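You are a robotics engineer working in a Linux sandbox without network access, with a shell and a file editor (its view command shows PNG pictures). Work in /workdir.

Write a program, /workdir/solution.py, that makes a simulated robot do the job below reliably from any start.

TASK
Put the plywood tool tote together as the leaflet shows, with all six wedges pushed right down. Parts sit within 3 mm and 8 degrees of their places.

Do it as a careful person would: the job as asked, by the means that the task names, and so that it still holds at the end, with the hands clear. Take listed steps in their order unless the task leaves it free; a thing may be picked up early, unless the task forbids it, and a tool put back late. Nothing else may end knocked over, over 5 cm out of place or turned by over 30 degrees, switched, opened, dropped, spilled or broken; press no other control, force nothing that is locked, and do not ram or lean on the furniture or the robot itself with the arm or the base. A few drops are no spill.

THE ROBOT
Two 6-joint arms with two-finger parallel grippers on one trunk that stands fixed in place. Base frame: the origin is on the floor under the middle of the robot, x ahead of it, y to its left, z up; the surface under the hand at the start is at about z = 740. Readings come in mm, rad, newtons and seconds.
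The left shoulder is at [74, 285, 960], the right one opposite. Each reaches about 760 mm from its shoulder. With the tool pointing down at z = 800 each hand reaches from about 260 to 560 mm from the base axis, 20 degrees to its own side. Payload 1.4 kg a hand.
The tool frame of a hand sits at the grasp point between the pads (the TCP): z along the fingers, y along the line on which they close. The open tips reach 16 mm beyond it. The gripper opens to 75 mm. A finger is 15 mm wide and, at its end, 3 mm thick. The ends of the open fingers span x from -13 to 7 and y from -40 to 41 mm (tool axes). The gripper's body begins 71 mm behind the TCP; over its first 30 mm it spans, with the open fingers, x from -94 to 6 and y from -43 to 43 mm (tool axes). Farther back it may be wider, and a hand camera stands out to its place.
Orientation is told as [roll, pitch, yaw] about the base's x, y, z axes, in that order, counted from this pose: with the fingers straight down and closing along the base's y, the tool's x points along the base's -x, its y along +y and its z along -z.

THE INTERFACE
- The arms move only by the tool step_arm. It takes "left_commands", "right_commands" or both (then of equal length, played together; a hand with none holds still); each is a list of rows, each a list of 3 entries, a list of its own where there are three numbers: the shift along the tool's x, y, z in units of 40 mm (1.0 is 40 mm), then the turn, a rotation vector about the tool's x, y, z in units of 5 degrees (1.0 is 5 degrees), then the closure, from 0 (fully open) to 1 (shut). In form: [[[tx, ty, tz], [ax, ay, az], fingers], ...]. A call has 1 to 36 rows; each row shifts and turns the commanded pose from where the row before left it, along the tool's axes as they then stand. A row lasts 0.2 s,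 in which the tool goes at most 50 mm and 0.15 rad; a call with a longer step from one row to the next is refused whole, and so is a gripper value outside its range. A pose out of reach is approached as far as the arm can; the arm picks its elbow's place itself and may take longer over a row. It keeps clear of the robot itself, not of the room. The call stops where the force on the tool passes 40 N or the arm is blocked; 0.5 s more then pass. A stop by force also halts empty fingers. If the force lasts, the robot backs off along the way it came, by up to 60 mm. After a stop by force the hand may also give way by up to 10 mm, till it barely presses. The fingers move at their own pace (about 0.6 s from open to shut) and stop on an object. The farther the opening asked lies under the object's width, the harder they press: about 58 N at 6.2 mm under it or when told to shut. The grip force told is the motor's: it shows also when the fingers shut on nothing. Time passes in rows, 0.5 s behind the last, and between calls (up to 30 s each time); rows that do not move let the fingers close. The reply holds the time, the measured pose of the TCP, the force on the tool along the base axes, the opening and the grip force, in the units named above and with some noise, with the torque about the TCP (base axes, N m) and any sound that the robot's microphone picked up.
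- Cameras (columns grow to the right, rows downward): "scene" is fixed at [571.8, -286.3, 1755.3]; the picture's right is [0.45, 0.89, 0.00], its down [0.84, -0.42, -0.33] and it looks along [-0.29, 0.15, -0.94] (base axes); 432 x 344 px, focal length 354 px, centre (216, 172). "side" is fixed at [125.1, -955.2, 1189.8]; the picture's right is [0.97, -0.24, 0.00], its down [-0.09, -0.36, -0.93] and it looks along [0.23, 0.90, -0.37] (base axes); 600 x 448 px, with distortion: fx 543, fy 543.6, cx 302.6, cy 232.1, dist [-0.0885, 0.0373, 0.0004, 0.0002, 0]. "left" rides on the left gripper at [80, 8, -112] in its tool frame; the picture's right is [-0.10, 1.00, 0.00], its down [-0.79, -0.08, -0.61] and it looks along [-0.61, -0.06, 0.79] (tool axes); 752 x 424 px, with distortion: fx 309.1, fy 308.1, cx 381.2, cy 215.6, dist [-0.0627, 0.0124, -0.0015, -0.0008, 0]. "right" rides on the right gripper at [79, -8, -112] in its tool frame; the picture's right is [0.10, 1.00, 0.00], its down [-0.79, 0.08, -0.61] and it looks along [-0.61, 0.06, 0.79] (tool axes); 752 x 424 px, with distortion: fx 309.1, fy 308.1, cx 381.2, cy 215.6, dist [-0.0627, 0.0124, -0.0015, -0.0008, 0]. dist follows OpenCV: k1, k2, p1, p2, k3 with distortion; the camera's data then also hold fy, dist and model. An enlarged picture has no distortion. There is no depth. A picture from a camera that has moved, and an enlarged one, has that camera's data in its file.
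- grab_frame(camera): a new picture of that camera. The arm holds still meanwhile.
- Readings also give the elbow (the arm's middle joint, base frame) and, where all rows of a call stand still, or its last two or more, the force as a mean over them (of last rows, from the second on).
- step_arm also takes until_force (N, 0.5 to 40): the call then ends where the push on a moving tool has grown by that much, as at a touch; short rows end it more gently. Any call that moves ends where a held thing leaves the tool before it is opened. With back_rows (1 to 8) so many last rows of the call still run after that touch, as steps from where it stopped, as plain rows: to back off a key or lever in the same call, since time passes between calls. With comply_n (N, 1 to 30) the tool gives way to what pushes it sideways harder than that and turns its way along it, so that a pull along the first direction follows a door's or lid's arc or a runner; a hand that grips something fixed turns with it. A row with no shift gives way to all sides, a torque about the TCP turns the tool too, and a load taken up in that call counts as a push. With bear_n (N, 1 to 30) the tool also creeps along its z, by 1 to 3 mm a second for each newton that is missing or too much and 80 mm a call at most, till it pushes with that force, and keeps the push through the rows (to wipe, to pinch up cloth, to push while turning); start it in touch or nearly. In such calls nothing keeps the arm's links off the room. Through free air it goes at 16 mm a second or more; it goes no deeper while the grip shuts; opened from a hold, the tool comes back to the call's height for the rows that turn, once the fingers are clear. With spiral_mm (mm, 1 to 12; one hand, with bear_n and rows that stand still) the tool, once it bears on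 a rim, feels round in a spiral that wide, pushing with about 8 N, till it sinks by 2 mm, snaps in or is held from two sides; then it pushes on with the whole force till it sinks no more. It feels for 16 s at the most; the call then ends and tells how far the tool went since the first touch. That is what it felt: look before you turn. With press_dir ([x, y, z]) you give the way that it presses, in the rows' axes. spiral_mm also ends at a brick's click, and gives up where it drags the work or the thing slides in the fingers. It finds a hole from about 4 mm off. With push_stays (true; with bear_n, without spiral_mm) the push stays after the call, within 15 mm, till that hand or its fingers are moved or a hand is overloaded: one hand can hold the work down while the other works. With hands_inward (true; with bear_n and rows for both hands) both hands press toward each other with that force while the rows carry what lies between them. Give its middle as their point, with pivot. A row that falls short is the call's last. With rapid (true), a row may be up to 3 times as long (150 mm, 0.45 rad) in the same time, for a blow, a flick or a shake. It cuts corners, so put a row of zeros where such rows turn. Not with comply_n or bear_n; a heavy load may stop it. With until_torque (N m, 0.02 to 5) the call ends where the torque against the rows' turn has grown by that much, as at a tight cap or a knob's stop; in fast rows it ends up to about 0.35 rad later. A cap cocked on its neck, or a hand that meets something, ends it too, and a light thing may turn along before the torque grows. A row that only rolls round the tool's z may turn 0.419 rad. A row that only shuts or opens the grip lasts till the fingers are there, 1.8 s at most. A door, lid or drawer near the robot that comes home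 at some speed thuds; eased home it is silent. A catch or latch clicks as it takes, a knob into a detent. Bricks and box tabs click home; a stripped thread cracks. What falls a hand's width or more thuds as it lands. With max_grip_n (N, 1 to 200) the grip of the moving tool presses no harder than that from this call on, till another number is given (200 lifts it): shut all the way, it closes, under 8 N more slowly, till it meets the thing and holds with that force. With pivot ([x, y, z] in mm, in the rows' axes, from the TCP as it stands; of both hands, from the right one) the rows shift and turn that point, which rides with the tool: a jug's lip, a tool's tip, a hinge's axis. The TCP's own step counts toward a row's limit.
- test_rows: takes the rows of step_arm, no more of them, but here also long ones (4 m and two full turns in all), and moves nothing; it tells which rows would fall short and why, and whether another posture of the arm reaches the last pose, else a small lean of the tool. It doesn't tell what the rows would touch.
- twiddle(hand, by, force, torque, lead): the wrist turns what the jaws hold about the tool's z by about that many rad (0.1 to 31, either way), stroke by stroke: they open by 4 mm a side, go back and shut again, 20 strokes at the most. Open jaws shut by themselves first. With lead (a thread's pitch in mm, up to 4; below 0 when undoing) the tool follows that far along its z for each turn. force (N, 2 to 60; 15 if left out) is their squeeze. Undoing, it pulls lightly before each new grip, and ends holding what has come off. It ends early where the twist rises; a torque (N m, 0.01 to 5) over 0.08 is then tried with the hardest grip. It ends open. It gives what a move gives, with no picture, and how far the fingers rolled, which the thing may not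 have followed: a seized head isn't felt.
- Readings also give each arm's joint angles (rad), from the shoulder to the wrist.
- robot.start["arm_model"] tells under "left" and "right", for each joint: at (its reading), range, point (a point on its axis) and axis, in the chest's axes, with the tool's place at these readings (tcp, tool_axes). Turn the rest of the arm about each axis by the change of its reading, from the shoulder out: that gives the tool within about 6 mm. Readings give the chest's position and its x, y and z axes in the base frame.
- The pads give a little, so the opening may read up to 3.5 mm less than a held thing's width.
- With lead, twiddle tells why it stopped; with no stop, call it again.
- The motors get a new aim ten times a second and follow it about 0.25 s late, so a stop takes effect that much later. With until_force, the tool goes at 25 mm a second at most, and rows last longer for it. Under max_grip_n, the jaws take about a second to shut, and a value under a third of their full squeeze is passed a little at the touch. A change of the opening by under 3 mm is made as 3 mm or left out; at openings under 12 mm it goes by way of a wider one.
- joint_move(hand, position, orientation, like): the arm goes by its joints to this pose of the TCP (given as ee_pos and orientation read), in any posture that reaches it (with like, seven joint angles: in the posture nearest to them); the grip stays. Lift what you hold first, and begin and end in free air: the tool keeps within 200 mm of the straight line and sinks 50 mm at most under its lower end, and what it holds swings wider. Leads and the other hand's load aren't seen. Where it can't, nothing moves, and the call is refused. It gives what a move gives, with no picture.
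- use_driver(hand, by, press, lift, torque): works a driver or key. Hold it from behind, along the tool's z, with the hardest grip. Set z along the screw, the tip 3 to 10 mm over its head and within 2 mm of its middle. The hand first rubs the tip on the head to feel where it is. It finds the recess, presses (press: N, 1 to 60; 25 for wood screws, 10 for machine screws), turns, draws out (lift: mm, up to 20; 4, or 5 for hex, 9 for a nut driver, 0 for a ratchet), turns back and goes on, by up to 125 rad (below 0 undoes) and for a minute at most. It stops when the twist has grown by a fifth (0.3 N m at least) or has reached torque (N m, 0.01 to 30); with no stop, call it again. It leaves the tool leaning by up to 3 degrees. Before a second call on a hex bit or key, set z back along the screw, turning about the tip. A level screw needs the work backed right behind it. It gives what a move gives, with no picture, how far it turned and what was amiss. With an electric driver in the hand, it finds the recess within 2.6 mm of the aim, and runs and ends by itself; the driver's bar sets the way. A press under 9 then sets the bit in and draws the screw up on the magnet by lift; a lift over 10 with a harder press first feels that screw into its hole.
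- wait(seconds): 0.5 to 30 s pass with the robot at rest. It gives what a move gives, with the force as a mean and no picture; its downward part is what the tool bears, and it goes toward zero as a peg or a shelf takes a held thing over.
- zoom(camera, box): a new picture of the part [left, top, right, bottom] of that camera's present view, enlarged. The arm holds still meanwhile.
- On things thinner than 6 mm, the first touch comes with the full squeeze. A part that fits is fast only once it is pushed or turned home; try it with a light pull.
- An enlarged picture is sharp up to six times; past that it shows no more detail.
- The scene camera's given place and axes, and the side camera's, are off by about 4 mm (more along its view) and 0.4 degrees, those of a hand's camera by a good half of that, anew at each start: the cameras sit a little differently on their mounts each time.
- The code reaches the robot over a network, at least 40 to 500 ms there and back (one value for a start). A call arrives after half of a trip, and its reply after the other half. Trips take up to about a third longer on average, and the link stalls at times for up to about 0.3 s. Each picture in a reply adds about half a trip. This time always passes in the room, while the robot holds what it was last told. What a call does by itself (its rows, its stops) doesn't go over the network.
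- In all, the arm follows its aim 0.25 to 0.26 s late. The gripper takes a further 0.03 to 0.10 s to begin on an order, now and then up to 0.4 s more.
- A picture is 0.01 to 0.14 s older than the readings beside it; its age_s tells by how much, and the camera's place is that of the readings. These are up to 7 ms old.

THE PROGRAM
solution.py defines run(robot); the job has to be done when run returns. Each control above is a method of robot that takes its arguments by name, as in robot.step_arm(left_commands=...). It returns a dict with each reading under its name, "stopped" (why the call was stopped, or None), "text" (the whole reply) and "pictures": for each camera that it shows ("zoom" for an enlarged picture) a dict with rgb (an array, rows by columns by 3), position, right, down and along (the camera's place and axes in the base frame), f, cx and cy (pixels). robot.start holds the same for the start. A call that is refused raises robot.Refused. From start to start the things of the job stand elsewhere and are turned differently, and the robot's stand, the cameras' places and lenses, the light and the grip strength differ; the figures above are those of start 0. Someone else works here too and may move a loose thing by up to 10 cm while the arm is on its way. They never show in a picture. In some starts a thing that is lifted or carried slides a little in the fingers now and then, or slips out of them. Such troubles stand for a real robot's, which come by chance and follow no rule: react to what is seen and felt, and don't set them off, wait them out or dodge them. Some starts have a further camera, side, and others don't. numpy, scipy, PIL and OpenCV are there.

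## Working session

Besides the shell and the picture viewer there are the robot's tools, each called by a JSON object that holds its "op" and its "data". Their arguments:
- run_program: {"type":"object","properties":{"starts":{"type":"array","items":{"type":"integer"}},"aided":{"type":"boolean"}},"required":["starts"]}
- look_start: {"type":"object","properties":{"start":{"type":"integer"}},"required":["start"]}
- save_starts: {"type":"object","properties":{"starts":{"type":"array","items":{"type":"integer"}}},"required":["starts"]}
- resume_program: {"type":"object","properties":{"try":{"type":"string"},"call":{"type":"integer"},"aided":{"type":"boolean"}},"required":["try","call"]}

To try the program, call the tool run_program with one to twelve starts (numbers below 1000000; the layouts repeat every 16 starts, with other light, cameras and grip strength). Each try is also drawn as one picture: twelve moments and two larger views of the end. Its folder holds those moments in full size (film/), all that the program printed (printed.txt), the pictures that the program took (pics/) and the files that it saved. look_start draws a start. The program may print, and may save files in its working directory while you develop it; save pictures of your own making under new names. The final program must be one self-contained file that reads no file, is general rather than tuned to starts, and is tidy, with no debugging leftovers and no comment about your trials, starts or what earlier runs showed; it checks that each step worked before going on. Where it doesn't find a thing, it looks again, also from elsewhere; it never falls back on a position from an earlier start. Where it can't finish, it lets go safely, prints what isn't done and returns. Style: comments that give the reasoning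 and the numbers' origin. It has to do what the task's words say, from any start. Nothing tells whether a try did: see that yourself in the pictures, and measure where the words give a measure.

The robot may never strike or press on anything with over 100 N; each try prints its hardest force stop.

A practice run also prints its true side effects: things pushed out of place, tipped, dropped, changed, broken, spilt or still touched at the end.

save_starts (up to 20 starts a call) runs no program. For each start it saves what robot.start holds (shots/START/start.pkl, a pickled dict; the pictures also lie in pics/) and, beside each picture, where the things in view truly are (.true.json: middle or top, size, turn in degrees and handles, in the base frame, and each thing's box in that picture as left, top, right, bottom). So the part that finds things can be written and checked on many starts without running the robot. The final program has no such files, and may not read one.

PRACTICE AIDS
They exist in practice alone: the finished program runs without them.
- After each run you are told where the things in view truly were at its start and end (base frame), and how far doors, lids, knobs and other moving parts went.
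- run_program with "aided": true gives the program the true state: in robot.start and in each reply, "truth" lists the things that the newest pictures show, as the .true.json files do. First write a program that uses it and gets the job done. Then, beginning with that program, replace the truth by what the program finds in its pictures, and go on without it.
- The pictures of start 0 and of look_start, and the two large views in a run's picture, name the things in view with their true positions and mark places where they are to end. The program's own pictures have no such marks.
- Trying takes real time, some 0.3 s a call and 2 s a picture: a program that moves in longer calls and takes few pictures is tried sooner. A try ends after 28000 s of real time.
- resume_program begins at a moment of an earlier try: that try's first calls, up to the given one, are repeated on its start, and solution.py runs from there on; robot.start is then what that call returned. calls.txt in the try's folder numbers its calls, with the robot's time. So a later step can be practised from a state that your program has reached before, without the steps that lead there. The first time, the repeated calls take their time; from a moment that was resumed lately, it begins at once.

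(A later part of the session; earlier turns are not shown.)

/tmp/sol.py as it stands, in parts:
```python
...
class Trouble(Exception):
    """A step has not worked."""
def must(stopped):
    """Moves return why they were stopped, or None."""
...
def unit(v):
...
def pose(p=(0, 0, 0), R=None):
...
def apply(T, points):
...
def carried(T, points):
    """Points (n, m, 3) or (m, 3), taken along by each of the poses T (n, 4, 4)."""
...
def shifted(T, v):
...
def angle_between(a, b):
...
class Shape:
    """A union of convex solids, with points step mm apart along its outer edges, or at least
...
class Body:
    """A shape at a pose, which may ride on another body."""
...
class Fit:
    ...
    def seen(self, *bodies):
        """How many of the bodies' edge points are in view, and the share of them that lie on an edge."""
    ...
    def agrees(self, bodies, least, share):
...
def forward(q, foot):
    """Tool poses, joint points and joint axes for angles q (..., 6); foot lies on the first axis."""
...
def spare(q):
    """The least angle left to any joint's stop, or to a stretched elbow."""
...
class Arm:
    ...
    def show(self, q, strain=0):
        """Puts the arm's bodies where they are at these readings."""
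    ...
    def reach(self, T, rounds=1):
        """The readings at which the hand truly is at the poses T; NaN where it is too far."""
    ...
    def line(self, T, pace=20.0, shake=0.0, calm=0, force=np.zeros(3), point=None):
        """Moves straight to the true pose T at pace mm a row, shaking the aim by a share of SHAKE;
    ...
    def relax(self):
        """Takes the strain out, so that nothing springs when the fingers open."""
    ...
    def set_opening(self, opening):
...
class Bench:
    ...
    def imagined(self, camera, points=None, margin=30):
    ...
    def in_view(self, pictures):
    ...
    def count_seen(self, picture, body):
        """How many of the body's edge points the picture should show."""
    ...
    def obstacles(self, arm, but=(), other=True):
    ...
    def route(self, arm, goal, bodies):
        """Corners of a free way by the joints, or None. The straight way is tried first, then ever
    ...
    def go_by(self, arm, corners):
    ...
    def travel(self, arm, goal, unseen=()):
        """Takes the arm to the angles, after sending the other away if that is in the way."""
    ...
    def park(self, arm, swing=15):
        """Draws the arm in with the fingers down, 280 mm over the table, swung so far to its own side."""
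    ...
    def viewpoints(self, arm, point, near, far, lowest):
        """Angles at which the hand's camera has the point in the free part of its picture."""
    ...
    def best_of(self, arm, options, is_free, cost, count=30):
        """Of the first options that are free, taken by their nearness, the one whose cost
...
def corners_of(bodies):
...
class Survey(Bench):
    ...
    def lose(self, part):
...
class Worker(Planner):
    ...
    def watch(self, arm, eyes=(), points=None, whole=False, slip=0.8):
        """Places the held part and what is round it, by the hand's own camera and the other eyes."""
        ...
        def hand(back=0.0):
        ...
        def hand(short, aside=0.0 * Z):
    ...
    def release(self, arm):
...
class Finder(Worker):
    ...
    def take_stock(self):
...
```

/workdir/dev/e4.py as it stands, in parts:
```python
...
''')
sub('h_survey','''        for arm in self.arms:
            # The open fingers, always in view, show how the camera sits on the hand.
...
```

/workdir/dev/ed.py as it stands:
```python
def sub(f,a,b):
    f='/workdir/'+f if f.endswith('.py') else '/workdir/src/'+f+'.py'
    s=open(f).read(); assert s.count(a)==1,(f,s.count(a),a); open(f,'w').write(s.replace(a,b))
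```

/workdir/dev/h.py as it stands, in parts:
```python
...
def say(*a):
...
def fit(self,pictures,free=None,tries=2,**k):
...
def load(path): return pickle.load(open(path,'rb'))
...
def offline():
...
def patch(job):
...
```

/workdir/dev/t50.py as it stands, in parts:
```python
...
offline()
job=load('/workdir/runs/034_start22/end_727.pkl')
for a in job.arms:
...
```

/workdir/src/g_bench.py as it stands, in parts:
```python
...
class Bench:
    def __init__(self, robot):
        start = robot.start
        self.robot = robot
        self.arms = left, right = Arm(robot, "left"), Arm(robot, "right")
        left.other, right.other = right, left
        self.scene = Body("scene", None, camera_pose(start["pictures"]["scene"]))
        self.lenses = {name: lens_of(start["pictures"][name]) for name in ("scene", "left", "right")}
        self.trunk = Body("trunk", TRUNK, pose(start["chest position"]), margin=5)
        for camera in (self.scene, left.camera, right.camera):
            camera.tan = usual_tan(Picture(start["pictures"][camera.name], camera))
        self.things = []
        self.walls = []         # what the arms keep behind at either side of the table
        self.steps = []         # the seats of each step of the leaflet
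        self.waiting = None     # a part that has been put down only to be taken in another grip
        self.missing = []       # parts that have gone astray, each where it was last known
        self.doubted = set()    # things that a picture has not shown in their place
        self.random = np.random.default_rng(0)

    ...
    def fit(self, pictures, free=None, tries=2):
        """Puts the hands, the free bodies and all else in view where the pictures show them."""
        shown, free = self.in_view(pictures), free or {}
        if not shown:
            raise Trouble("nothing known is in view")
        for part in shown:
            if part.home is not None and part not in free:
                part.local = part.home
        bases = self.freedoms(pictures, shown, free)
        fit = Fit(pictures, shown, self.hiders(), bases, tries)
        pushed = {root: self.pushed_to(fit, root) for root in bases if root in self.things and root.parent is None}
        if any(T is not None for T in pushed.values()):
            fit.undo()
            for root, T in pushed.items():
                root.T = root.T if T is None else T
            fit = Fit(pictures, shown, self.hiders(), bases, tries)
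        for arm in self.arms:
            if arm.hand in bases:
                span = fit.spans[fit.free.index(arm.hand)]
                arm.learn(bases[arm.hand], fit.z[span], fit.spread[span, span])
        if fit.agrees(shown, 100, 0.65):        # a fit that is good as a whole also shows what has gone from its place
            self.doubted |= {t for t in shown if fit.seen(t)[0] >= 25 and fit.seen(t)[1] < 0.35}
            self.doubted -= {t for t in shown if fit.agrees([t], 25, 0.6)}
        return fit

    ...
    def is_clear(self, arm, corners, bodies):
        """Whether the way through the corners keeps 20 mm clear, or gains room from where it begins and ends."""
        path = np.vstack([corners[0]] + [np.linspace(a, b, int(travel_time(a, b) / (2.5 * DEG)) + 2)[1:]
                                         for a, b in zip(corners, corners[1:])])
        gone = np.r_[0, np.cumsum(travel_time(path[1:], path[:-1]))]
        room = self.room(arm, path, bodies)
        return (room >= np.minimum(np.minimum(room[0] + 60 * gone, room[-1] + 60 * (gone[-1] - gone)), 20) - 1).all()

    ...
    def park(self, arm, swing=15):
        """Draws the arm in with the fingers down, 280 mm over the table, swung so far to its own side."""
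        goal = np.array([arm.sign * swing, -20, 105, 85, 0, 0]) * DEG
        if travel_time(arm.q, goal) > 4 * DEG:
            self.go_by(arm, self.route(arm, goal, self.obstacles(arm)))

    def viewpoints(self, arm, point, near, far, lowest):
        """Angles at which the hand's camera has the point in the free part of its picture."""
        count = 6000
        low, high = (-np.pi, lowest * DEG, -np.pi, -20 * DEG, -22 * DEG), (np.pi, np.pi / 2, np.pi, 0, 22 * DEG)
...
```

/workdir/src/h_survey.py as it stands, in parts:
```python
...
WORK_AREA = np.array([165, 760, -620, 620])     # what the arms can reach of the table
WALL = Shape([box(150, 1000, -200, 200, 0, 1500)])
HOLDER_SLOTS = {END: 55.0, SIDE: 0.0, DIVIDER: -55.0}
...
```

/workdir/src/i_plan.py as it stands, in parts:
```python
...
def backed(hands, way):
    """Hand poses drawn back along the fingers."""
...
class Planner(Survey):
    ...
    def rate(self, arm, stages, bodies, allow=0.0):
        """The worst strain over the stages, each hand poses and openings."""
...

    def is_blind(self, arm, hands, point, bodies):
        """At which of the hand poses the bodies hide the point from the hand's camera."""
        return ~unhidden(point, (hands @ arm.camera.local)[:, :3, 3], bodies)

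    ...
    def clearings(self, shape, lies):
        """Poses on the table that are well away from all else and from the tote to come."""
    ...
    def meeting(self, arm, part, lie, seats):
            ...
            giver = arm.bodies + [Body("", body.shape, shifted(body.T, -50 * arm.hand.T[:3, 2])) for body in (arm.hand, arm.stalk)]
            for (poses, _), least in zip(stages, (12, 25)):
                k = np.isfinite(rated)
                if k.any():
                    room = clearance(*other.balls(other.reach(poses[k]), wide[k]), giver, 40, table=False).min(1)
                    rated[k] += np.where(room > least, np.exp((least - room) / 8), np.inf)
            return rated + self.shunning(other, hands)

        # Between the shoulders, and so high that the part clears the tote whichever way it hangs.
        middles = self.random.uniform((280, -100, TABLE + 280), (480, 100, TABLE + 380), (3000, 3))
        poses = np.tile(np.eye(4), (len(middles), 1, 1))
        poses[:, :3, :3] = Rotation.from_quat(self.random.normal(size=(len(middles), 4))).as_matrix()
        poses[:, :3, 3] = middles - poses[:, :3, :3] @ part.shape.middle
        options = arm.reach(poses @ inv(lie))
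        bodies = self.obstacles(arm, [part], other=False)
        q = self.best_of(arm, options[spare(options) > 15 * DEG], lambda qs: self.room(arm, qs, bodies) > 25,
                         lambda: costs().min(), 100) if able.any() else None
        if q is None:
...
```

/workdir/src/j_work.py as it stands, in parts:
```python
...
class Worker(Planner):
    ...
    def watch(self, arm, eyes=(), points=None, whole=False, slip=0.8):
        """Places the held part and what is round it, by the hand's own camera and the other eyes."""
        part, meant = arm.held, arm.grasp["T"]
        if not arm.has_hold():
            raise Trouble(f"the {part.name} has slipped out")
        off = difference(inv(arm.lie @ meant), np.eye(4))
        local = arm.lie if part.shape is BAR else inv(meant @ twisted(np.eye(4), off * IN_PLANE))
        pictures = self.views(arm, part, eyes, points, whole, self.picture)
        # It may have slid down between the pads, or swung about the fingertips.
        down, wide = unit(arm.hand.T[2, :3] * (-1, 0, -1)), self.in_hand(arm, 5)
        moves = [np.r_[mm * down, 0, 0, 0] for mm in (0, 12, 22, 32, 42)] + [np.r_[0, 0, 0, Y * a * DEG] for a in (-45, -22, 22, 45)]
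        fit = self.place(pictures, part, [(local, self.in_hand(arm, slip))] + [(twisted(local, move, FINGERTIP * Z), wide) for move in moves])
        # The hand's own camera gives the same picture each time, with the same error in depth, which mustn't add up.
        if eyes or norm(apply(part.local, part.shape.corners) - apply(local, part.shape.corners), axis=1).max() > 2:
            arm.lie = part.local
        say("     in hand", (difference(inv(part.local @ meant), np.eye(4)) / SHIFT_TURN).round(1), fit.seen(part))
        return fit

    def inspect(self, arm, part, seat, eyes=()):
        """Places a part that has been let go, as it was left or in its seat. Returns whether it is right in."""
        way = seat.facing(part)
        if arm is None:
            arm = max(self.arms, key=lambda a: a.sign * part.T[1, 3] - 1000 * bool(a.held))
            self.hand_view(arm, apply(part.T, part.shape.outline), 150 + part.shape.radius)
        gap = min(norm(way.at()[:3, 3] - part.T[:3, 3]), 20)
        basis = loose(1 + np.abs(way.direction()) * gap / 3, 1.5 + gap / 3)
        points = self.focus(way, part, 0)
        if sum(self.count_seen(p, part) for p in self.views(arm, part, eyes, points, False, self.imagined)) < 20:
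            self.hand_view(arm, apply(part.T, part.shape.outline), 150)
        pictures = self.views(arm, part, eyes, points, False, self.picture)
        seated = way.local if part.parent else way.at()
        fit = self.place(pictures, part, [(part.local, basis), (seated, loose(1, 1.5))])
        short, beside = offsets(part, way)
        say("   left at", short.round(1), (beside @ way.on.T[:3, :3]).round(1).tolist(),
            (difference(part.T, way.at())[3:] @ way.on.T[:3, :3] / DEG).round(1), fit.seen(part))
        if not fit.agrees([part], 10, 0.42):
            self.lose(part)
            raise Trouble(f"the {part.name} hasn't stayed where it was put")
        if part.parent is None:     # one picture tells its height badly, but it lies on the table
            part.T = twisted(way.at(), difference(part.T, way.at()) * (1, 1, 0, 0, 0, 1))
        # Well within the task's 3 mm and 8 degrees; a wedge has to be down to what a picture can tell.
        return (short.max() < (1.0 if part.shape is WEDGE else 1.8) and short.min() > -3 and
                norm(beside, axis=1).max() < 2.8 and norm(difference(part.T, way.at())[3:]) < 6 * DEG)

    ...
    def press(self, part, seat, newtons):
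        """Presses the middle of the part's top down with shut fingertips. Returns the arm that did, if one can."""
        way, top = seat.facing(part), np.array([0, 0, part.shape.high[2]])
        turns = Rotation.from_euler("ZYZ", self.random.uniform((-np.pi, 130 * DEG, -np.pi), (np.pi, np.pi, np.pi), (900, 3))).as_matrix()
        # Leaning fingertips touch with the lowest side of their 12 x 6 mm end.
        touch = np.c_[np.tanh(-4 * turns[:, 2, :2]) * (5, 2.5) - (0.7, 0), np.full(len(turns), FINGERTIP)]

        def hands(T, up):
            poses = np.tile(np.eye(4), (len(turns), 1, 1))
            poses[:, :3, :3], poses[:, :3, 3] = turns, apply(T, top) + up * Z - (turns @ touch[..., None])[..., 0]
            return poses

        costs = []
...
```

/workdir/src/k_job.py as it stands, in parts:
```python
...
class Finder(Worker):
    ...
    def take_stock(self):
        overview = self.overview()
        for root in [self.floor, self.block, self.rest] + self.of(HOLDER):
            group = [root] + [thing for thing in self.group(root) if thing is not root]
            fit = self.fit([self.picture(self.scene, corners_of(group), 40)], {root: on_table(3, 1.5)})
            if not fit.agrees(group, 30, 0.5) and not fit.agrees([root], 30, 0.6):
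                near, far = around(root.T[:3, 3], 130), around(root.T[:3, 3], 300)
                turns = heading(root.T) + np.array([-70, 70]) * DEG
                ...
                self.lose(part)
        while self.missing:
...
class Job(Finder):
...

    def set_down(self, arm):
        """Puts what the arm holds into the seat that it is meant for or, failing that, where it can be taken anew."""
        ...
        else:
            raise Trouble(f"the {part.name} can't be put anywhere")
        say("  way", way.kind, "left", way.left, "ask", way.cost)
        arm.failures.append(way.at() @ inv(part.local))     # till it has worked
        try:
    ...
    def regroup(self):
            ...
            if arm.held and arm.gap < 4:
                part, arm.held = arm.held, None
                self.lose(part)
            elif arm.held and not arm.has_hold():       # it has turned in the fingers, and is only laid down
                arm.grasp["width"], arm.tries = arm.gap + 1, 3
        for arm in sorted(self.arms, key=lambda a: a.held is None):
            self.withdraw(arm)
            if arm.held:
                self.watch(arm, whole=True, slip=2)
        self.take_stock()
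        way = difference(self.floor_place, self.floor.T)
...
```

```bash
cd /workdir; cp -r src tmp/src_034; cd dev; cat > e1.py <<'E'
from ed import sub
sub('h_survey','WALL = Shape([box(150, 1000, -200, 200, 0, 1500)])',
 '# What the arms keep out of at either side; a parked hand may swing over its lower part.\nWALL = Shape([box(150, 1000, -200, 200, 0, TABLE + 250), box(150, 1000, -80, 80, TABLE + 250, 1500)])')
sub('g_bench','''        room = self.room(arm, path, bodies)
        return (room >=''','''        if arm.held:        # if it slips out, it is to fall onto the table
            ahead = (forward(path, arm.foot)[0] @ arm.held.local)[:, 0] @ (*arm.held.shape.middle, 1)
            if ahead.min() < min(ahead[0], ahead[-1], self.table_top[0, 0] + 70) - 15:
                return False
        room = self.room(arm, path, bodies)
        return (room >=''')
sub('g_bench','''        goal = np.array([arm.sign * swing, -20, 105, 85, 0, 0]) * DEG
        if travel_time''','''        goal = np.array([arm.sign * swing, -20, 105, 85, 0, 0]) * DEG
        if arm.held:        # with a load it stays over the table, as far to that side as it can
            spots = [(self.table_top[0, 0] + 100, y) for y in np.linspace(self.table_top[(1 + arm.sign) // 2, 1] - 70 * arm.sign, 0, 12)]
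            options = arm.reach(np.array([pose((x, y, TABLE + 280), rot(Z * np.arctan2(y - arm.foot[1], x - arm.foot[0])) @ TOOL_DOWN)
                                          for x, y in spots]))
            goal = next((q for q in options if spare(q) > 5 * DEG and self.room(arm, q, self.obstacles(arm))[0] > 25), arm.q)
        if travel_time''')
sub('g_bench','''        self.steps = []         # the seats''','''        self.table_top = None   # the least and the greatest x and y at which the table surely is
        self.steps = []         # the seats''')
sub('i_plan','''        middles = self.random.uniform((280, -100, TABLE + 280), (480, 100, TABLE + 380), (3000, 3))''',
'''        near = self.table_top[0, 0]
        middles = self.random.uniform((near + 60, -100, TABLE + 280), (near + 220, 100, TABLE + 380), (3000, 3))''')
sub('i_plan','# Between the shoulders, and so high','# Over the table, between the shoulders, and so high')
sub('k_job','''            if not fit.agrees(group, 30, 0.5) and not fit.agrees([root], 30, 0.6):''',
'''            if fit.seen(*group)[0] >= 30 and not fit.agrees(group, 30, 0.5) and not fit.agrees([root], 30, 0.6):''')
sub('k_job','''                part, arm.held = arm.held, None
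                self.lose(part)
''','''                part, arm.held = arm.held, None
                self.lose(part)
                arm.set_opening(10)     # the robot may stop one more call for what has left the fingers
''')
sub('k_job','''            if arm.held:
                self.watch(arm, whole=True, slip=2)
        self.take_stock()''','''        for arm in self.arms:
            if arm.held:
                self.examine(arm)
        self.take_stock()''')
sub('k_job','''        else:
            raise Trouble(f"the {part.name} can't be put anywhere")
''','''        else:
            return self.lay_anywhere(arm)
''')
sub('k_job','''    def set_down(self, arm):''','''    def lay_anywhere(self, arm):
        """Lowers the held part onto a clear patch of the table, as flat as may be, and lets go. It is then looked for anew."""
        part = arm.held
        spots = self.clearings(part.shape, (WEDGE_LIES if part.shape is WEDGE else LIES[part.shape])[-1:]) @ (*part.shape.middle, 1)
        hands = self.downward(900, 75)
        corners = carried(hands, apply(part.local, part.shape.corners))
        hands[:, :2, 3] = np.resize(spots, (len(hands), 4))[:, :2] - corners.mean(1)[:, :2]
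        hands[:, 2, 3] = TABLE + 2 - corners[..., 2].min(1)
        wide = arm.grasp["width"] + arm.grasp["gape"]
        stages = [(hands, wide), (shifted(hands, 50 * Z), wide), (backed(hands, arm.grasp["depth"] + 15), wide)]
        costs = self.rate(arm, stages, self.obstacles(arm, other=False), 0.3) + np.ptp(corners[..., 2], axis=1) / 60
        if costs.min() == np.inf:
            raise Trouble(f"the {part.name} can't be put anywhere")
        say("LAY ANYWHERE", hands[costs.argmin()][:3, 3].round())
        self.travel(arm, arm.angles(shifted(hands[costs.argmin()], 50 * Z)))
        must(arm.line(hands[costs.argmin()], 6, 0.6))
        arm.relax()
        self.lose(part)
        self.release(arm)
        self.take_stock()

    def set_down(self, arm):''')
sub('j_work','''        turns = Rotation.from_euler("ZYZ", self.random.uniform((-np.pi, 130 * DEG, -np.pi), (np.pi, np.pi, np.pi), (900, 3))).as_matrix()
''','''        turns = self.downward(900, 50)[:, :3, :3]
''')
sub('i_plan','''    def is_blind(self''','''    def downward(self, count, lean):
        """Random hand poses at the origin, with the fingers within so many degrees of straight down."""
        hands = np.tile(np.eye(4), (count, 1, 1))
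        angles = self.random.uniform((-180, 180 - lean, -180), 180, (count, 3))
        hands[:, :3, :3] = Rotation.from_euler("ZYZ", angles, degrees=True).as_matrix()
        return hands

    def is_blind(self''')
sub('j_work','''        moves = [np.r_[mm * down, 0, 0, 0] for mm in (0, 12, 22, 32, 42)] + ''','''        slides = np.r_[0, np.arange(12, 45 + arm.grasp["depth"] * bool(eyes) / 2, 10)]
        moves = [np.r_[mm * down, 0, 0, 0] for mm in slides] + ''')
sub('j_work','''    def inspect(self, arm, part, seat, eyes=()):''','''    def examine(self, arm):
        """A hand's own camera sees a panel edge on, and may miss that it has slid. So the other looks at it from aside."""
        part, other = arm.held, arm.other
        points = np.vstack([corners_of([part]), corners_of([part]) - 40 * Z])

        def cost():
            view = self.imagined(other.camera)
            aside = abs(unit(other.camera.T[:3, 3] - points.mean(0)) @ arm.hand.T[:3, 1])
            return -4 * aside * self.count_seen(view, part) / len(part.shape.edge) - 0.2 * min(len(self.in_view([view])), 3)

        bodies = self.obstacles(other)
        q = None if other.held else self.best_of(other, self.viewpoints(other, points.mean(0), 220, 400, 5),
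                                                 lambda qs: self.room(other, qs, bodies) > 25, cost)
        corners = q is not None and self.route(other, q, bodies)
        if corners:
            self.go_by(other, corners)
            self.watch(arm, [other.camera], points, True, 2)
            self.park(other)
        else:
            self.watch(arm, [self.scene], points, True, 2)

    def inspect(self, arm, part, seat, eyes=()):''')
E
python e1.py && cat > cfg.py <<'E'
OV='keep'
TROUBLES=10
E
cat > t51.py <<'E'
import h
from h import *
offline()
# parking with a load, and laying anywhere, dry
for run,ck in (('034_start25',168),('034_start31',165),('034_start22',30),('033_start16',None),('031_start4',None),('030_start7',None)):
    fs=sorted(glob.glob(f'/workdir/runs/{run}/ck_*.pkl'),key=lambda f:int(f.split('_')[-1][:-4]))
    done=set()
    for f in fs:
        job=load(f);patch(job)
        job.walls=[Body("wall",WALL,w.T) for w in job.walls]
        a=[a for a in job.arms if a.held]
        if not a or a[0].held.name in done: continue
        a=a[0];done.add(a.held.name)
        log=[]
        def go(arm,c):
            if not c: raise Trouble('no way')
            arm.q=arm.aim=c[-1];arm.show(arm.q);log.append((arm.side,arm.hand.T[:3,3].round().tolist(),len(c)))
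        job.go_by=go;job.watch=lambda *a,**k:None
        for x in job.arms:
            x.line=lambda T,*p,**k:None;x.relax=lambda:None;x.set_opening=lambda o:None
        job.take_stock=lambda:None
        t=time.time()
        try:
            job.examine(a);job.park(a,105);job.lay_anywhere(a)
        except Trouble as e: log.append(str(e))
        print(run,f.split('/')[-1],a.side,job.missing and job.missing[0].name,job.table_top[0,0].round(),log,round(time.time()-t,1))
E
python t51.py 2>&1 | grep -v LAY
```

```text
034_start25 ck_30.pkl left wedge 300.0 [('right', [344.0, -61.0, 868.0], 1), ('right', [225.0, -344.0, 1047.0], 1), ('left', [290.0, 609.0, 823.0], 3)] 1.2
034_start25 ck_107.pkl right bar 300.0 [('left', [482.0, 197.0, 829.0], 3), ('left', [227.0, 348.0, 1048.0], 1), ('right', [460.0, -496.0, 830.0], 3)] 1.1
034_start25 ck_127.pkl right end 300.0 [('left', [410.0, -116.0, 919.0], 1), ('left', [227.0, 348.0, 1048.0], 1), ('right', [659.0, -470.0, 869.0], 3)] 0.6
034_start31 ck_31.pkl left wedge 282.0 [('right', [168.0, -162.0, 921.0], 1), ('right', [222.0, -339.0, 1047.0], 1), ('left', [364.0, 489.0, 832.0], 3)] 1.3
034_start31 ck_121.pkl right end 282.0 [('left', [365.0, -188.0, 935.0], 1), ('left', [217.0, 346.0, 1047.0], 1), ('right', [380.0, -338.0, 1018.0], 1), ('right', [433.0, -473.0, 860.0], 1)] 0.6
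034_start22 ck_30.pkl right wedge 256.0 [('left', [313.0, -120.0, 841.0], 1), ('left', [219.0, 348.0, 1047.0], 1), ('right', [294.0, -631.0, 825.0], 14)] 1.8
034_start22 ck_106.pkl right [] 256.0 [('left', [490.0, -280.0, 970.0], 1), ('left', [219.0, 348.0, 1047.0], 1), "the end can't be put anywhere"] 0.6
034_start22 ck_362.pkl right side 256.0 [('left', [404.0, -253.0, 904.0], 1), ('left', [222.0, 349.0, 1047.0], 3), ('right', [448.0, -663.0, 826.0], 11)] 1.3
034_start22 ck_462.pkl left divider 256.0 [('right', [285.0, 21.0, 921.0], 1), ('right', [221.0, -341.0, 1047.0], 1), ('left', [591.0, 346.0, 830.0], 3)] 0.5
034_start22 ck_599.pkl right bar 256.0 [('left', [425.0, -127.0, 1007.0], 1), ('left', [222.0, 349.0, 1047.0], 1), ('right', [385.0, -678.0, 829.0], 3)] 0.9
033_start16 ck_33.pkl left wedge 200.0 [('right', [184.0, -171.0, 938.0], 1), ('right', [219.0, -341.0, 1047.0], 1), ('left', [300.0, 396.0, 1020.0], 8), ('left', [488.0, 454.0, 826.0], 1)] 1.8
033_start16 ck_200.pkl left end 200.0 [('right', [425.0, 3.0, 898.0], 1), ('right', [219.0, -343.0, 1046.0], 1), ('left', [300.0, 356.0, 1020.0], 1), ('left', [640.0, 284.0, 834.0], 1)] 0.6
033_start16 ck_446.pkl left side 200.0 [('right', [308.0, -30.0, 905.0], 3), ('right', [219.0, -343.0, 1046.0], 3), ('left', [300.0, 356.0, 1020.0], 1), ('left', [516.0, 352.0, 827.0], 1)] 1.1
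033_start16 ck_534.pkl right divider 200.0 [('left', [369.0, 345.0, 903.0], 1), ('left', [225.0, 341.0, 1045.0], 1), ('right', [300.0, -375.0, 1020.0], 3), ('right', [309.0, -620.0, 822.0], 1)] 1.3
033_start16 ck_615.pkl left bar 200.0 [('right', [373.0, -185.0, 967.0], 1), ('right', [219.0, -344.0, 1046.0], 1), ('left', [300.0, 356.0, 1020.0], 5), ('left', [453.0, 265.0, 840.0], 3)] 2.1
Traceback (most recent call last):
  File "/workdir/dev/t51.py", line 24, in <module>
    job.examine(a);job.park(a,105);job.lay_anywhere(a)
                                   ~~~~~~~~~~~~~~~~^^^
  File "/workdir/src/k_job.py", line 134, in lay_anywhere
    wide = arm.grasp["width"] + arm.grasp["gape"]
                                ~~~~~~~~~^^^^^^^^
ValueError: no field of name gape
```

```bash
cd /workdir/dev; python - <<'E'
from h import *
for q in [(-20,105,85),(-5,95,70),(10,80,60),(25,65,50),(40,50,40)]:
    T=forward(np.array([0,*q,0,0])*DEG,np.zeros(3)+(0,0,0))[0]
    j=load('/workdir/runs/034_start22/end_727.pkl');T=forward(np.array([0,*q,0,0])*DEG,j.arms[0].foot)[0]
    print(q,(T[:3,3]-j.arms[0].foot*(1,1,0)-TABLE*Z).round(),round(angle_between(T[:3,2],-Z)/DEG))
E
cat > e1.py <<'E'
from ed import sub
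sub('g_bench','''            spots = [(self.table_top[0, 0] + 100, y) for y in np.linspace(self.table_top[(1 + arm.sign) // 2, 1] - 70 * arm.sign, 0, 12)]
            options = arm.reach(np.array([pose((x, y, TABLE + 280), rot(Z * np.arctan2(y - arm.foot[1], x - arm.foot[0])) @ TOOL_DOWN)
                                          for x, y in spots]))
            goal = next((q for q in options if spare(q) > 5 * DEG and self.room(arm, q, self.obstacles(arm))[0] > 25), arm.q)
''','''            options = DEG * np.array([(arm.sign * a, -20 + 15 * k, 105 - 11 * k, 85 - 13 * k, 0, 0)
                                      for a in range(60, -31, -10) for k in range(5)])
            places = (forward(options, arm.foot)[0] @ arm.held.local @ (*arm.held.shape.middle, 1))[:, :2]
            able = ((places > self.table_top[0] + 70) & (places < self.table_top[1] - 70)).all(1)
            able &= self.room(arm, options, self.obstacles(arm)) > 25
            goal = options[able.argmax()] if able.any() else arm.q
''')
E
python e1.py; sed -i "s/,('033_start16',None),('031_start4',None),('030_start7',None)/,('033_start24',0),('033_start18',0),('033_start30',0)/" t51.py; python t51.py 2>&1 | grep -v LAY | cut -c1-230
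```

```text
(-20, 105, 85) [167.   0. 305.] 10
(-5, 95, 70) [283.   0. 302.] 20
(10, 80, 60) [393.   0. 310.] 30
(25, 65, 50) [497.   0. 307.] 40
(40, 50, 40) [590.   0. 294.] 50
034_start25 ck_30.pkl left wedge 300.0 [('right', [344.0, -61.0, 868.0], 1), ('right', [225.0, -344.0, 1047.0], 1), ('left', [438.0, 621.0, 1018.0], 3), ('left', [290.0, 609.0, 823.0], 1)] 0.9
034_start25 ck_107.pkl right bar 300.0 [('left', [482.0, 197.0, 829.0], 3), ('left', [227.0, 348.0, 1048.0], 1), ('right', [524.0, -467.0, 1004.0], 3), ('right', [460.0, -496.0, 830.0], 3)] 2.1
034_start25 ck_127.pkl right end 300.0 [('left', [410.0, -116.0, 919.0], 1), ('left', [227.0, 348.0, 1048.0], 1), ('right', [426.0, -430.0, 1029.0], 1), ('right', [659.0, -470.0, 869.0], 1)] 0.6
034_start31 ck_31.pkl left wedge 282.0 [('right', [168.0, -162.0, 921.0], 1), ('right', [222.0, -339.0, 1047.0], 1), ('left', [352.0, 553.0, 1035.0], 3), ('left', [364.0, 489.0, 832.0], 1)] 1.0
034_start31 ck_121.pkl right end 282.0 [('left', [365.0, -188.0, 935.0], 1), ('left', [217.0, 346.0, 1047.0], 1), ('right', [401.0, -482.0, 1025.0], 1), ('right', [433.0, -473.0, 860.0], 1)] 0.7
034_start22 ck_30.pkl right wedge 256.0 [('left', [313.0, -120.0, 841.0], 1), ('left', [219.0, 348.0, 1047.0], 1), ('right', [357.0, -542.0, 1034.0], 12), ('right', [270.0, -562.0, 830.0], 1)] 1.7
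034_start22 ck_106.pkl right [] 256.0 [('left', [490.0, -280.0, 970.0], 1), ('left', [219.0, 348.0, 1047.0], 1), ('right', [356.0, -544.0, 1034.0], 1), "the end can't be put anywhere"] 1.4
034_start22 ck_362.pkl right side 256.0 [('left', [404.0, -253.0, 904.0], 1), ('left', [222.0, 349.0, 1047.0], 3), ('right', [356.0, -543.0, 1034.0], 1), ('right', [448.0, -663.0, 826.0], 7)] 1.3
034_start22 ck_462.pkl left divider 256.0 [('right', [285.0, 21.0, 921.0], 1), ('right', [221.0, -341.0, 1047.0], 1), ('left', [339.0, 304.0, 1049.0], 1), ('left', [591.0, 346.0, 830.0], 1)] 0.5
034_start22 ck_599.pkl right bar 256.0 [('left', [425.0, -127.0, 1007.0], 1), ('left', [222.0, 349.0, 1047.0], 1), ('right', [436.0, -609.0, 1009.0], 3), ('right', [385.0, -678.0, 829.0], 3)] 1.7
033_start24 ck_30.pkl left wedge 369.0 [('right', [262.0, -61.0, 922.0], 1), ('right', [221.0, -351.0, 1047.0], 1), ('left', [445.0, 359.0, 1035.0], 1), ('left', [467.0, 412.0, 817.0], 1)] 0.5
033_start24 ck_81.pkl right bar 369.0 [('left', [446.0, -1.0, 839.0], 3), ('left', [223.0, 339.0, 1047.0], 1), ('right', [522.0, -474.0, 1012.0], 3), ('right', [409.0, -635.0, 815.0], 3)] 1.4
033_start24 ck_102.pkl left end 369.0 [('right', [502.0, 102.0, 863.0], 32), ('right', [222.0, -349.0, 1048.0], 1), ('left', [444.0, 358.0, 1034.0], 1), ('left', [622.0, 397.0, 845.0], 1)] 3.3
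033_start24 ck_355.pkl right [] 369.0 [('left', [345.0, -285.0, 851.0], 12), ('left', [222.0, 338.0, 1047.0], 3), ('right', [437.0, -623.0, 1010.0], 1), "the side can't be put anywhere"] 2.7
033_start18 ck_30.pkl left wedge 351.0 [('right', [440.0, -41.0, 838.0], 1), ('right', [222.0, -340.0, 1046.0], 1), ('left', [486.0, 542.0, 1003.0], 3), ('left', [523.0, 586.0, 828.0], 1)] 0.8
033_start18 ck_125.pkl right bar 351.0 [('left', [444.0, 128.0, 833.0], 3), ('left', [220.0, 344.0, 1045.0], 1), ('right', [321.0, -391.0, 1047.0], 1), ('right', [456.0, -491.0, 821.0], 1)] 1.0
033_start18 ck_145.pkl right [] 351.0 [('left', [503.0, -170.0, 938.0], 1), ('left', [220.0, 344.0, 1045.0], 1), ('right', [423.0, -429.0, 1035.0], 1), "the end can't be put anywhere"] 0.7
033_start18 ck_392.pkl left side 351.0 [('right', [365.0, 184.0, 899.0], 1), ('right', [222.0, -339.0, 1046.0], 1), ('left', [486.0, 539.0, 1000.0], 1), ('left', [486.0, 559.0, 841.0], 1)] 0.8
033_start30 ck_30.pkl left wedge 330.0 [('right', [488.0, -47.0, 855.0], 1), ('right', [212.0, -350.0, 1047.0], 1), ('left', [390.0, 488.0, 1036.0], 1), ('left', [462.0, 605.0, 826.0], 1)] 0.6
```

{"op": "run_program", "data": {"starts": [34,40,42,44]}}

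```text
start 34: the program ran to its end; ended at 1420 s after 897 calls; force stops 0; side effects: none; picture: runs/035_start34/film.png
truly, at the start (base frame, mm): tote floor middle [516.0, 42.0, 758.0], turned -99.0 degrees; handle bar middle [644.0, 66.0, 767.0], turned -91.0 degrees; tote end middle [517.0, 422.0, 824.0], turned 1.0 degrees; tote side middle [518.0, 367.0, 776.0], turned 1.0 degrees; tote divider middle [520.0, 312.0, 776.0], turned 1.0 degrees; tote end middle [514.0, -370.0, 824.0], turned -1.0 degrees; tote side middle [515.0, -315.0, 776.0], turned -1.0 degrees; tote divider middle [515.0, -260.0, 776.0], turned -1.0 degrees; wedge middle [370.0, 145.0, 770.0], turned -90.0 degrees; wedge middle [336.0, 127.0, 763.0], turned 123.0 degrees; wedge middle [370.0, 53.0, 770.0], turned -90.0 degrees; wedge middle [370.0, 7.0, 770.0], turned -90.0 degrees; wedge middle [404.0, -19.0, 763.0], turned -177.0 degrees; wedge middle [403.0, -108.0, 763.0], turned -58.0 degrees; wedge block middle [370.0, 30.0, 754.0], turned -90.0 degrees; left panel holder middle [518.0, 367.0, 752.0], turned -89.0 degrees
truly, at the end (base frame, mm): tote floor middle [493.0, -73.0, 758.0], turned -113.0 degrees; handle bar middle [532.0, -462.0, 748.0], turned -177.0 degrees; tote end middle [532.0, 22.0, 815.0], turned -23.0 degrees; tote side middle [518.0, 367.0, 776.0], turned 1.0 degrees; tote divider middle [520.0, 312.0, 776.0], turned 1.0 degrees; tote end middle [453.0, -171.0, 815.0], turned -23.0 degrees; tote side middle [515.0, -315.0, 776.0], turned -1.0 degrees; tote divider middle [515.0, -260.0, 776.0], turned -1.0 degrees; wedge middle [533.0, 550.0, 763.0], turned -83.0 degrees; wedge middle [565.0, 23.0, 779.0], turned -111.0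 degrees; wedge middle [345.0, -72.0, 770.0], turned -92.0 degrees; wedge middle [347.0, -26.0, 770.0], turned -93.0 degrees; wedge middle [477.0, -192.0, 779.0], turned -113.0 degrees; wedge middle [421.0, -169.0, 779.0], turned -113.0 degrees
Hitch: the left hand can't reach [560. 181. 830.].
Hitch: the left hand can't reach [561. 125. 831.].
Hitch: the hand has met something.
Hitch: the floor is not where it should be.
Hitch: the left hand hasn't got to its aim.
Hitch: the floor is not where it should be.
Hitch: the floor is not where it should be.
Hitch: the floor is not where it should be.
Hitch: the floor is not where it should be.
Hitch: the floor is not where it should be.
Not done: wedge, wedge, side, side, divider, divider, bar, wedge, wedge.

start 40: the program ran to its end; ended at 993 s after 599 calls; force stops 0; side effects: none; picture: runs/035_start40/film.png
truly, at the start (base frame, mm): tote floor middle [520.0, -188.0, 758.0], turned 77.0 degrees; handle bar middle [651.0, -170.0, 767.0], turned -90.0 degrees; tote end middle [554.0, 271.0, 824.0], turned -9.0 degrees; tote side middle [545.0, 217.0, 776.0], turned -9.0 degrees; tote divider middle [537.0, 162.0, 776.0], turned -9.0 degrees; tote end middle [509.0, -530.0, 824.0], turned -2.0 degrees; tote side middle [511.0, -475.0, 776.0], turned -2.0 degrees; tote divider middle [513.0, -420.0, 776.0], turned -2.0 degrees; wedge middle [426.0, 56.0, 746.0], turned 80.0 degrees; wedge middle [392.0, -44.0, 770.0], turned -92.0 degrees; wedge middle [391.0, -90.0, 770.0], turned -92.0 degrees; wedge middle [389.0, -136.0, 770.0], turned -92.0 degrees; wedge middle [388.0, -182.0, 770.0], turned -92.0 degrees; wedge middle [387.0, -228.0, 770.0], turned -92.0 degrees; wedge block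 middle [390.0, -113.0, 754.0], turned -92.0 degrees; right panel holder middle [511.0, -475.0, 752.0], turned -92.0 degrees
truly, at the end (base frame, mm): tote floor middle [511.0, -186.0, 758.0], turned 80.0 degrees; handle bar middle [505.0, -646.0, 748.0], turned -167.0 degrees; tote end middle [528.0, -83.0, 815.0], turned -9.0 degrees; tote side middle [472.0, 229.0, 776.0], turned -8.0 degrees; tote divider middle [537.0, 163.0, 776.0], turned -9.0 degrees; tote end middle [493.0, -290.0, 815.0], turned -10.0 degrees; tote side middle [456.0, -177.0, 803.0], turned 80.0 degrees; tote divider middle [513.0, -420.0, 776.0], turned -2.0 degrees; wedge middle [559.0, -76.0, 778.0], turned 80.0 degrees; wedge middle [500.0, -66.0, 778.0], turned -100.0 degrees; wedge middle [390.0, -91.0, 770.0], turned -92.0 degrees; wedge middle [388.0, -137.0, 770.0], turned -92.0 degrees; wedge middle [521.0, -306.0, 778.0], turned 80.0 degrees; wedge middle [462.0, -296.0, 778.0], turned 81.0 degrees
Hitch: the side is not where it should be.
Hitch: the side is not where it should be.
Hitch: the side is not where it should be.
Hitch: the side is not where it should be.
Hitch: the side is not where it should be.
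Hitch: the side is not where it should be.
Hitch: the side is not where it should be.
Hitch: the side is not where it should be.
Hitch: the left hand hasn't got to its aim.
Hitch: the side is not where it should be.
Not done: side, divider, divider, bar, wedge, wedge.

start 42: the program ran to its end; ended at 1504 s after 829 calls; force stops 0; side effects: none; picture: runs/035_start42/film.png
truly, at the start (base frame, mm): tote floor middle [526.0, -26.0, 758.0], turned -102.0 degrees; handle bar middle [654.0, 47.0, 767.0], turned -87.0 degrees; tote end middle [497.0, 402.0, 824.0], turned 8.0 degrees; tote side middle [505.0, 347.0, 776.0], turned 8.0 degrees; tote divider middle [513.0, 293.0, 776.0], turned 8.0 degrees; tote end middle [568.0, -350.0, 824.0], turned 6.0 degrees; tote side middle [562.0, -295.0, 776.0], turned 6.0 degrees; tote divider middle [557.0, -241.0, 776.0], turned 6.0 degrees; wedge middle [403.0, 179.0, 763.0], turned -85.0 degrees; wedge middle [326.0, 77.0, 748.0], turned -31.0 degrees; wedge middle [370.0, 53.0, 770.0], turned -90.0 degrees; wedge middle [370.0, 7.0, 770.0], turned -90.0 degrees; wedge middle [402.0, -49.0, 763.0], turned -53.0 degrees; wedge middle [370.0, -85.0, 770.0], turned -90.0 degrees; wedge block middle [370.0, 30.0, 754.0], turned -90.0 degrees; left panel holder middle [505.0, 347.0, 752.0], turned -82.0 degrees
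truly, at the end (base frame, mm): tote floor middle [517.0, -22.0, 758.0], turned -103.0 degrees; handle bar middle [530.0, -435.0, 748.0], turned -178.0 degrees; tote end middle [541.0, 81.0, 815.0], turned -14.0 degrees; tote side middle [497.0, 402.0, 776.0], turned 9.0 degrees; tote divider middle [513.0, 293.0, 776.0], turned 8.0 degrees; tote end middle [493.0, -125.0, 815.0], turned -13.0 degrees; tote side middle [571.0, -35.0, 803.0], turned 77.0 degrees; tote divider middle [557.0, -240.0, 776.0], turned 6.0 degrees; wedge middle [514.0, 98.0, 778.0], turned -104.0 degrees; wedge middle [573.0, 84.0, 778.0], turned 77.0 degrees; wedge middle [368.0, 52.0, 770.0], turned -90.0 degrees; wedge middle [461.0, -128.0, 778.0], turned -103.0 degrees; wedge middle [368.0, -40.0, 770.0], turned -90.0 degrees; wedge middle [519.0, -142.0, 778.0], turned -103.0 degrees
Hitch: the hand has met something.
Hitch: the hand has met something.
Hitch: the hand has met something.
Hitch: the hand has met something.
Hitch: the left hand hasn't got to its aim.
Hitch: the hand has met something.
Hitch: the left hand hasn't got to its aim.
Hitch: the right hand hasn't got to its aim.
Hitch: the right hand hasn't got to its aim.
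Hitch: the left hand hasn't got to its aim.
Not done: side, divider, divider, bar, wedge, wedge.

start 44: the program ran to its end; ended at 1304 s after 777 calls; force stops 0; side effects: none; picture: runs/035_start44/film.png
truly, at the start (base frame, mm): tote floor middle [351.0, -62.0, 758.0], turned -94.0 degrees; handle bar middle [505.0, -84.0, 767.0], turned -84.0 degrees; tote end middle [327.0, 280.0, 824.0], turned 20.0 degrees; tote side middle [346.0, 228.0, 776.0], turned 20.0 degrees; tote divider middle [365.0, 176.0, 776.0], turned 20.0 degrees; tote end middle [332.0, -496.0, 824.0], turned -22.0 degrees; tote side middle [353.0, -445.0, 776.0], turned -22.0 degrees; tote divider middle [373.0, -394.0, 776.0], turned -22.0 degrees; wedge middle [210.0, 12.0, 763.0], turned 60.0 degrees; wedge middle [209.0, -87.0, 770.0], turned -88.0 degrees; wedge middle [211.0, -133.0, 770.0], turned -88.0 degrees; wedge middle [213.0, -179.0, 770.0], turned -88.0 degrees; wedge middle [252.0, -159.0, 763.0], turned 9.0 degrees; wedge middle [217.0, -271.0, 770.0], turned -88.0 degrees; wedge block middle [212.0, -156.0, 754.0], turned -88.0 degrees; left panel holder middle [346.0, 228.0, 752.0], turned -70.0 degrees
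truly, at the end (base frame, mm): tote floor middle [348.0, -60.0, 758.0], turned -94.0 degrees; handle bar middle [347.0, -60.0, 866.0], turned -94.0 degrees; tote end middle [355.0, 45.0, 815.0], turned -4.0 degrees; tote side middle [292.0, -56.0, 803.0], turned -94.0 degrees; tote divider middle [349.0, -25.0, 803.0], turned -4.0 degrees; tote end middle [340.0, -165.0, 815.0], turned -4.0 degrees; tote side middle [402.0, -63.0, 803.0], turned 86.0 degrees; tote divider middle [344.0, -93.0, 803.0], turned -4.0 degrees; wedge middle [385.0, 55.0, 778.0], turned -94.0 degrees; wedge middle [310.0, -174.0, 778.0], turned -94.0 degrees; wedge middle [356.0, 56.0, 876.0], turned -94.0 degrees; wedge middle [339.0, -176.0, 876.0], turned -92.0 degrees; wedge middle [325.0, 59.0, 778.0], turned 86.0 degrees; wedge middle [369.0, -178.0, 778.0], turned -94.0 degrees
The tote is together and all six wedges are down.
```

```bash
cd /workdir; C=260 ./sl 035_start34 | cut -c1-260
```

```text
[ 19 22.8] ===== block [368. 97. 768.] part [334. 126. 761.] left 0.9 left 0.0 ask 0.0 lean 10 w 12.0 [41.5][26.5][25.4][14.7][-0.3] left[-0.3] (39, 1.0)
[ 50 64.7] ===== block [369. -87. 768.] part [403. -21. 761.] right 0.9 left 0.0 ask 0.0 lean 20 w 16.0 [43.1][28.4][14.4][-0.1] left[-0.3] (40, 1.0)
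[ 79 102.8] ===== block [367. -42. 768.] part [ 403. -110. 761.] left 1.2 left 0.0 ask 0.0 lean 35 w 16.0 [42.8][25.9][25.4][25.8][16.3][0.4] left[-0.1] (36, 1.0)
[ 111 145.6] ===== rest [ 532. -465. 748.] part [641. 65. 767.] right 3.4 left 4 ask 0.5 lean 20 w 20.0 [21.3 22.2][ 3.4 -0.5] left[0.5 0.8] (228, 0.96)
[ 130 174.9] ===== end [501. -62. 740.] part [ 516. -372. 749.] right 1.7 left 0 ask 0.0 lean 40 w 9.0  d0.27 [48.4 48.2][42.9 43.1][7. 8.2][0.3 0.7] left[0.2 0.2] (241, 0.87)
[ 171 231.1] ===== end [530. 144. 740.] part [513. 421. 749.] left 1.7 left 0 ask 0.0 lean 40 w 9.0  d0.21 [54.6 55.8][43.2 43.1][44.1 44.1][13.4 11.9][0.1 0.3] left[ 0. -0.7] (261, 0.82)
[ 216 291.6] ===== wedge [527. -78. 776.] part [368. -88. 768.] right 5.2 left 11.2 ask 2.7 lean 45 w 16.0  d0.29 [47.4][25.2][16.7][7.4] left[-0.1] (87, 1.0)
[ 253 356.7] PRESS right 12 lean 36 2.0  left[-0.1] (53, 0.98) left[-0.2] (53, 0.98)
[ 266 382.4] ===== wedge [469. -69. 776.] part [364. -42. 768.] right 5.7 left 14 ask 3.3 lean 46 w 16.0  d0.35 [41.7][24.8][26.9][20.]
[ 298 446.4] stirred 2.5 [-3. -0.4 -0.2] [21.4]
[ 302 453.7] stirred 3.5 [-0.6 2.9 -0.1] [14.4][7.7] left[0.1] (61, 0.98)
[ 312 460.1] PRESS right 12 lean 31 1.5  left[-0.1] (53, 1.0) left[-0.3] (52, 1.0)
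[ 323 480.5] ===== wedge [558. 156. 776.] part [366. 98. 768.] left 3.9 left 0.0 ask 0.0 lean 25 w 16.0  d0.45 [44.6][21.6][25.7][26.3][16.4][-0.1]
[ 365 550.0] TROUBLE the left hand can't reach [560. 181. 830.] 
[ 373 563.1] ===== wedge [557. 158. 776.] part [367. 52. 768.] left 5.1 left 8.2 ask 2.1 lean 45 w 16.0  d0.78 [42.7][25.][25.3][25.2][20.4]
[ 412 641.3] stirred 2.5 [-1.6 -6. -0. ] [20.6]
[ 416 648.9] stirred 3.5 [-2.3 -6. -0.1] [20.8]
[ 420 656.4] stirred 5 [-3.6 -6. -0.1] [21.][27.3][27.3][25.4][20.9]
[ 442 689.7] stirred 2.5 [-0.4 -6. 0.1] [21.]
[ 446 697.1] stirred 3.5 [-0.5 -6. 0.2] [21.1]
[ 450 704.8] stirred 5 [-1.2 -6. 0.2] [21.]
[ 452 704.8] TROUBLE the left hand can't reach [561. 125. 831.]  d0.28 [47.3]
[ 481 749.7] TROUBLE the hand has met something [48.7][29.5][16.][0.5] left[0.4] (40, 0.97) left[ 0.4 -0.1] (117, 0.95) left[0.6 0.7] (147, 0.78)
[ 519 805.4] ===== wedge [563. 109. 776.] part [365. 145. 768.] left 5.9 left 6.0 ask 1.7 lean 26 w 16.0  d0.42 [43.5][23.]
[ 548 866.3] TROUBLE the floor is not where it should be 
[ 564 889.0] TROUBLE the left hand hasn't got to its aim [41.8][26.][13.][5.6] left[3.6] (59, 1.0) left[ 0.9 -0.3] (100, 0.88) left[1.4 1.4] (195, 0.81)
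[ 602 940.1] ===== wedge [562. 97. 776.] part [362. 7. 768.] left 9.3 left 12.0 ask 2.9 lean 13 w 16.0  d1.2126609775500852 [45.2]
[ 626 989.6] TROUBLE the floor is not where it should be  d1.514400564183466 [42.5]
[ 651 1029.0] TROUBLE the floor is not where it should be [44.1][25.4][13.9][1.][0.8] left[1.3] (40, 1.0) left[-0.2 -0.3] (97, 0.91) left[1.1 1.1] (171, 0.83)
[ 692 1084.2] ===== wedge [562. 92. 776.] part [361. -35. 769.] left 7.9 left 11.2 ask 2.7 lean 50 w 16.0  d0.28 [44.1][24.][24.7][23.9][21.5]
[ 732 1153.1] stirred 2.5 [ 0.7 -2.2 0.1] [21.4]
[ 736 1160.4] stirred 3.5 [ 1.5 -4.4 0.3] 
[ 738 1160.4] TROUBLE the floor is not where it should be  d0.89 [30.8][24.9][25.8][28.5]
[ 778 1219.8] TROUBLE the floor is not where it should be [43.2][28.1][20.5]
[ 804 1259.3] stirred 2.5 [-4.2 0.2 0. ] [20.5]
[ 807 1266.2] stirred 3.5 [-2.8 -2.8 0. ] [8.7][-0.7] left[0.4] (25, 1.0) left[2. 1.4] (151, 0.86) d0.27 [1.9 0.9][-0.7 -0.7] left[-0.9 -0.9] (192, 0.85) left[0.2 0.1] (172, 0.80)
[ 850 1326.7] ===== wedge [566. 36. 776.] part [353. 63. 772.] left 7.9 left 12.0 ask 2.9 lean 28 w 16.0  d0.57 [39.2][23.7]
[ 879 1385.6] TROUBLE the floor is not where it should be [21.2][1.4] left[0.8] (59, 1.0)
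```

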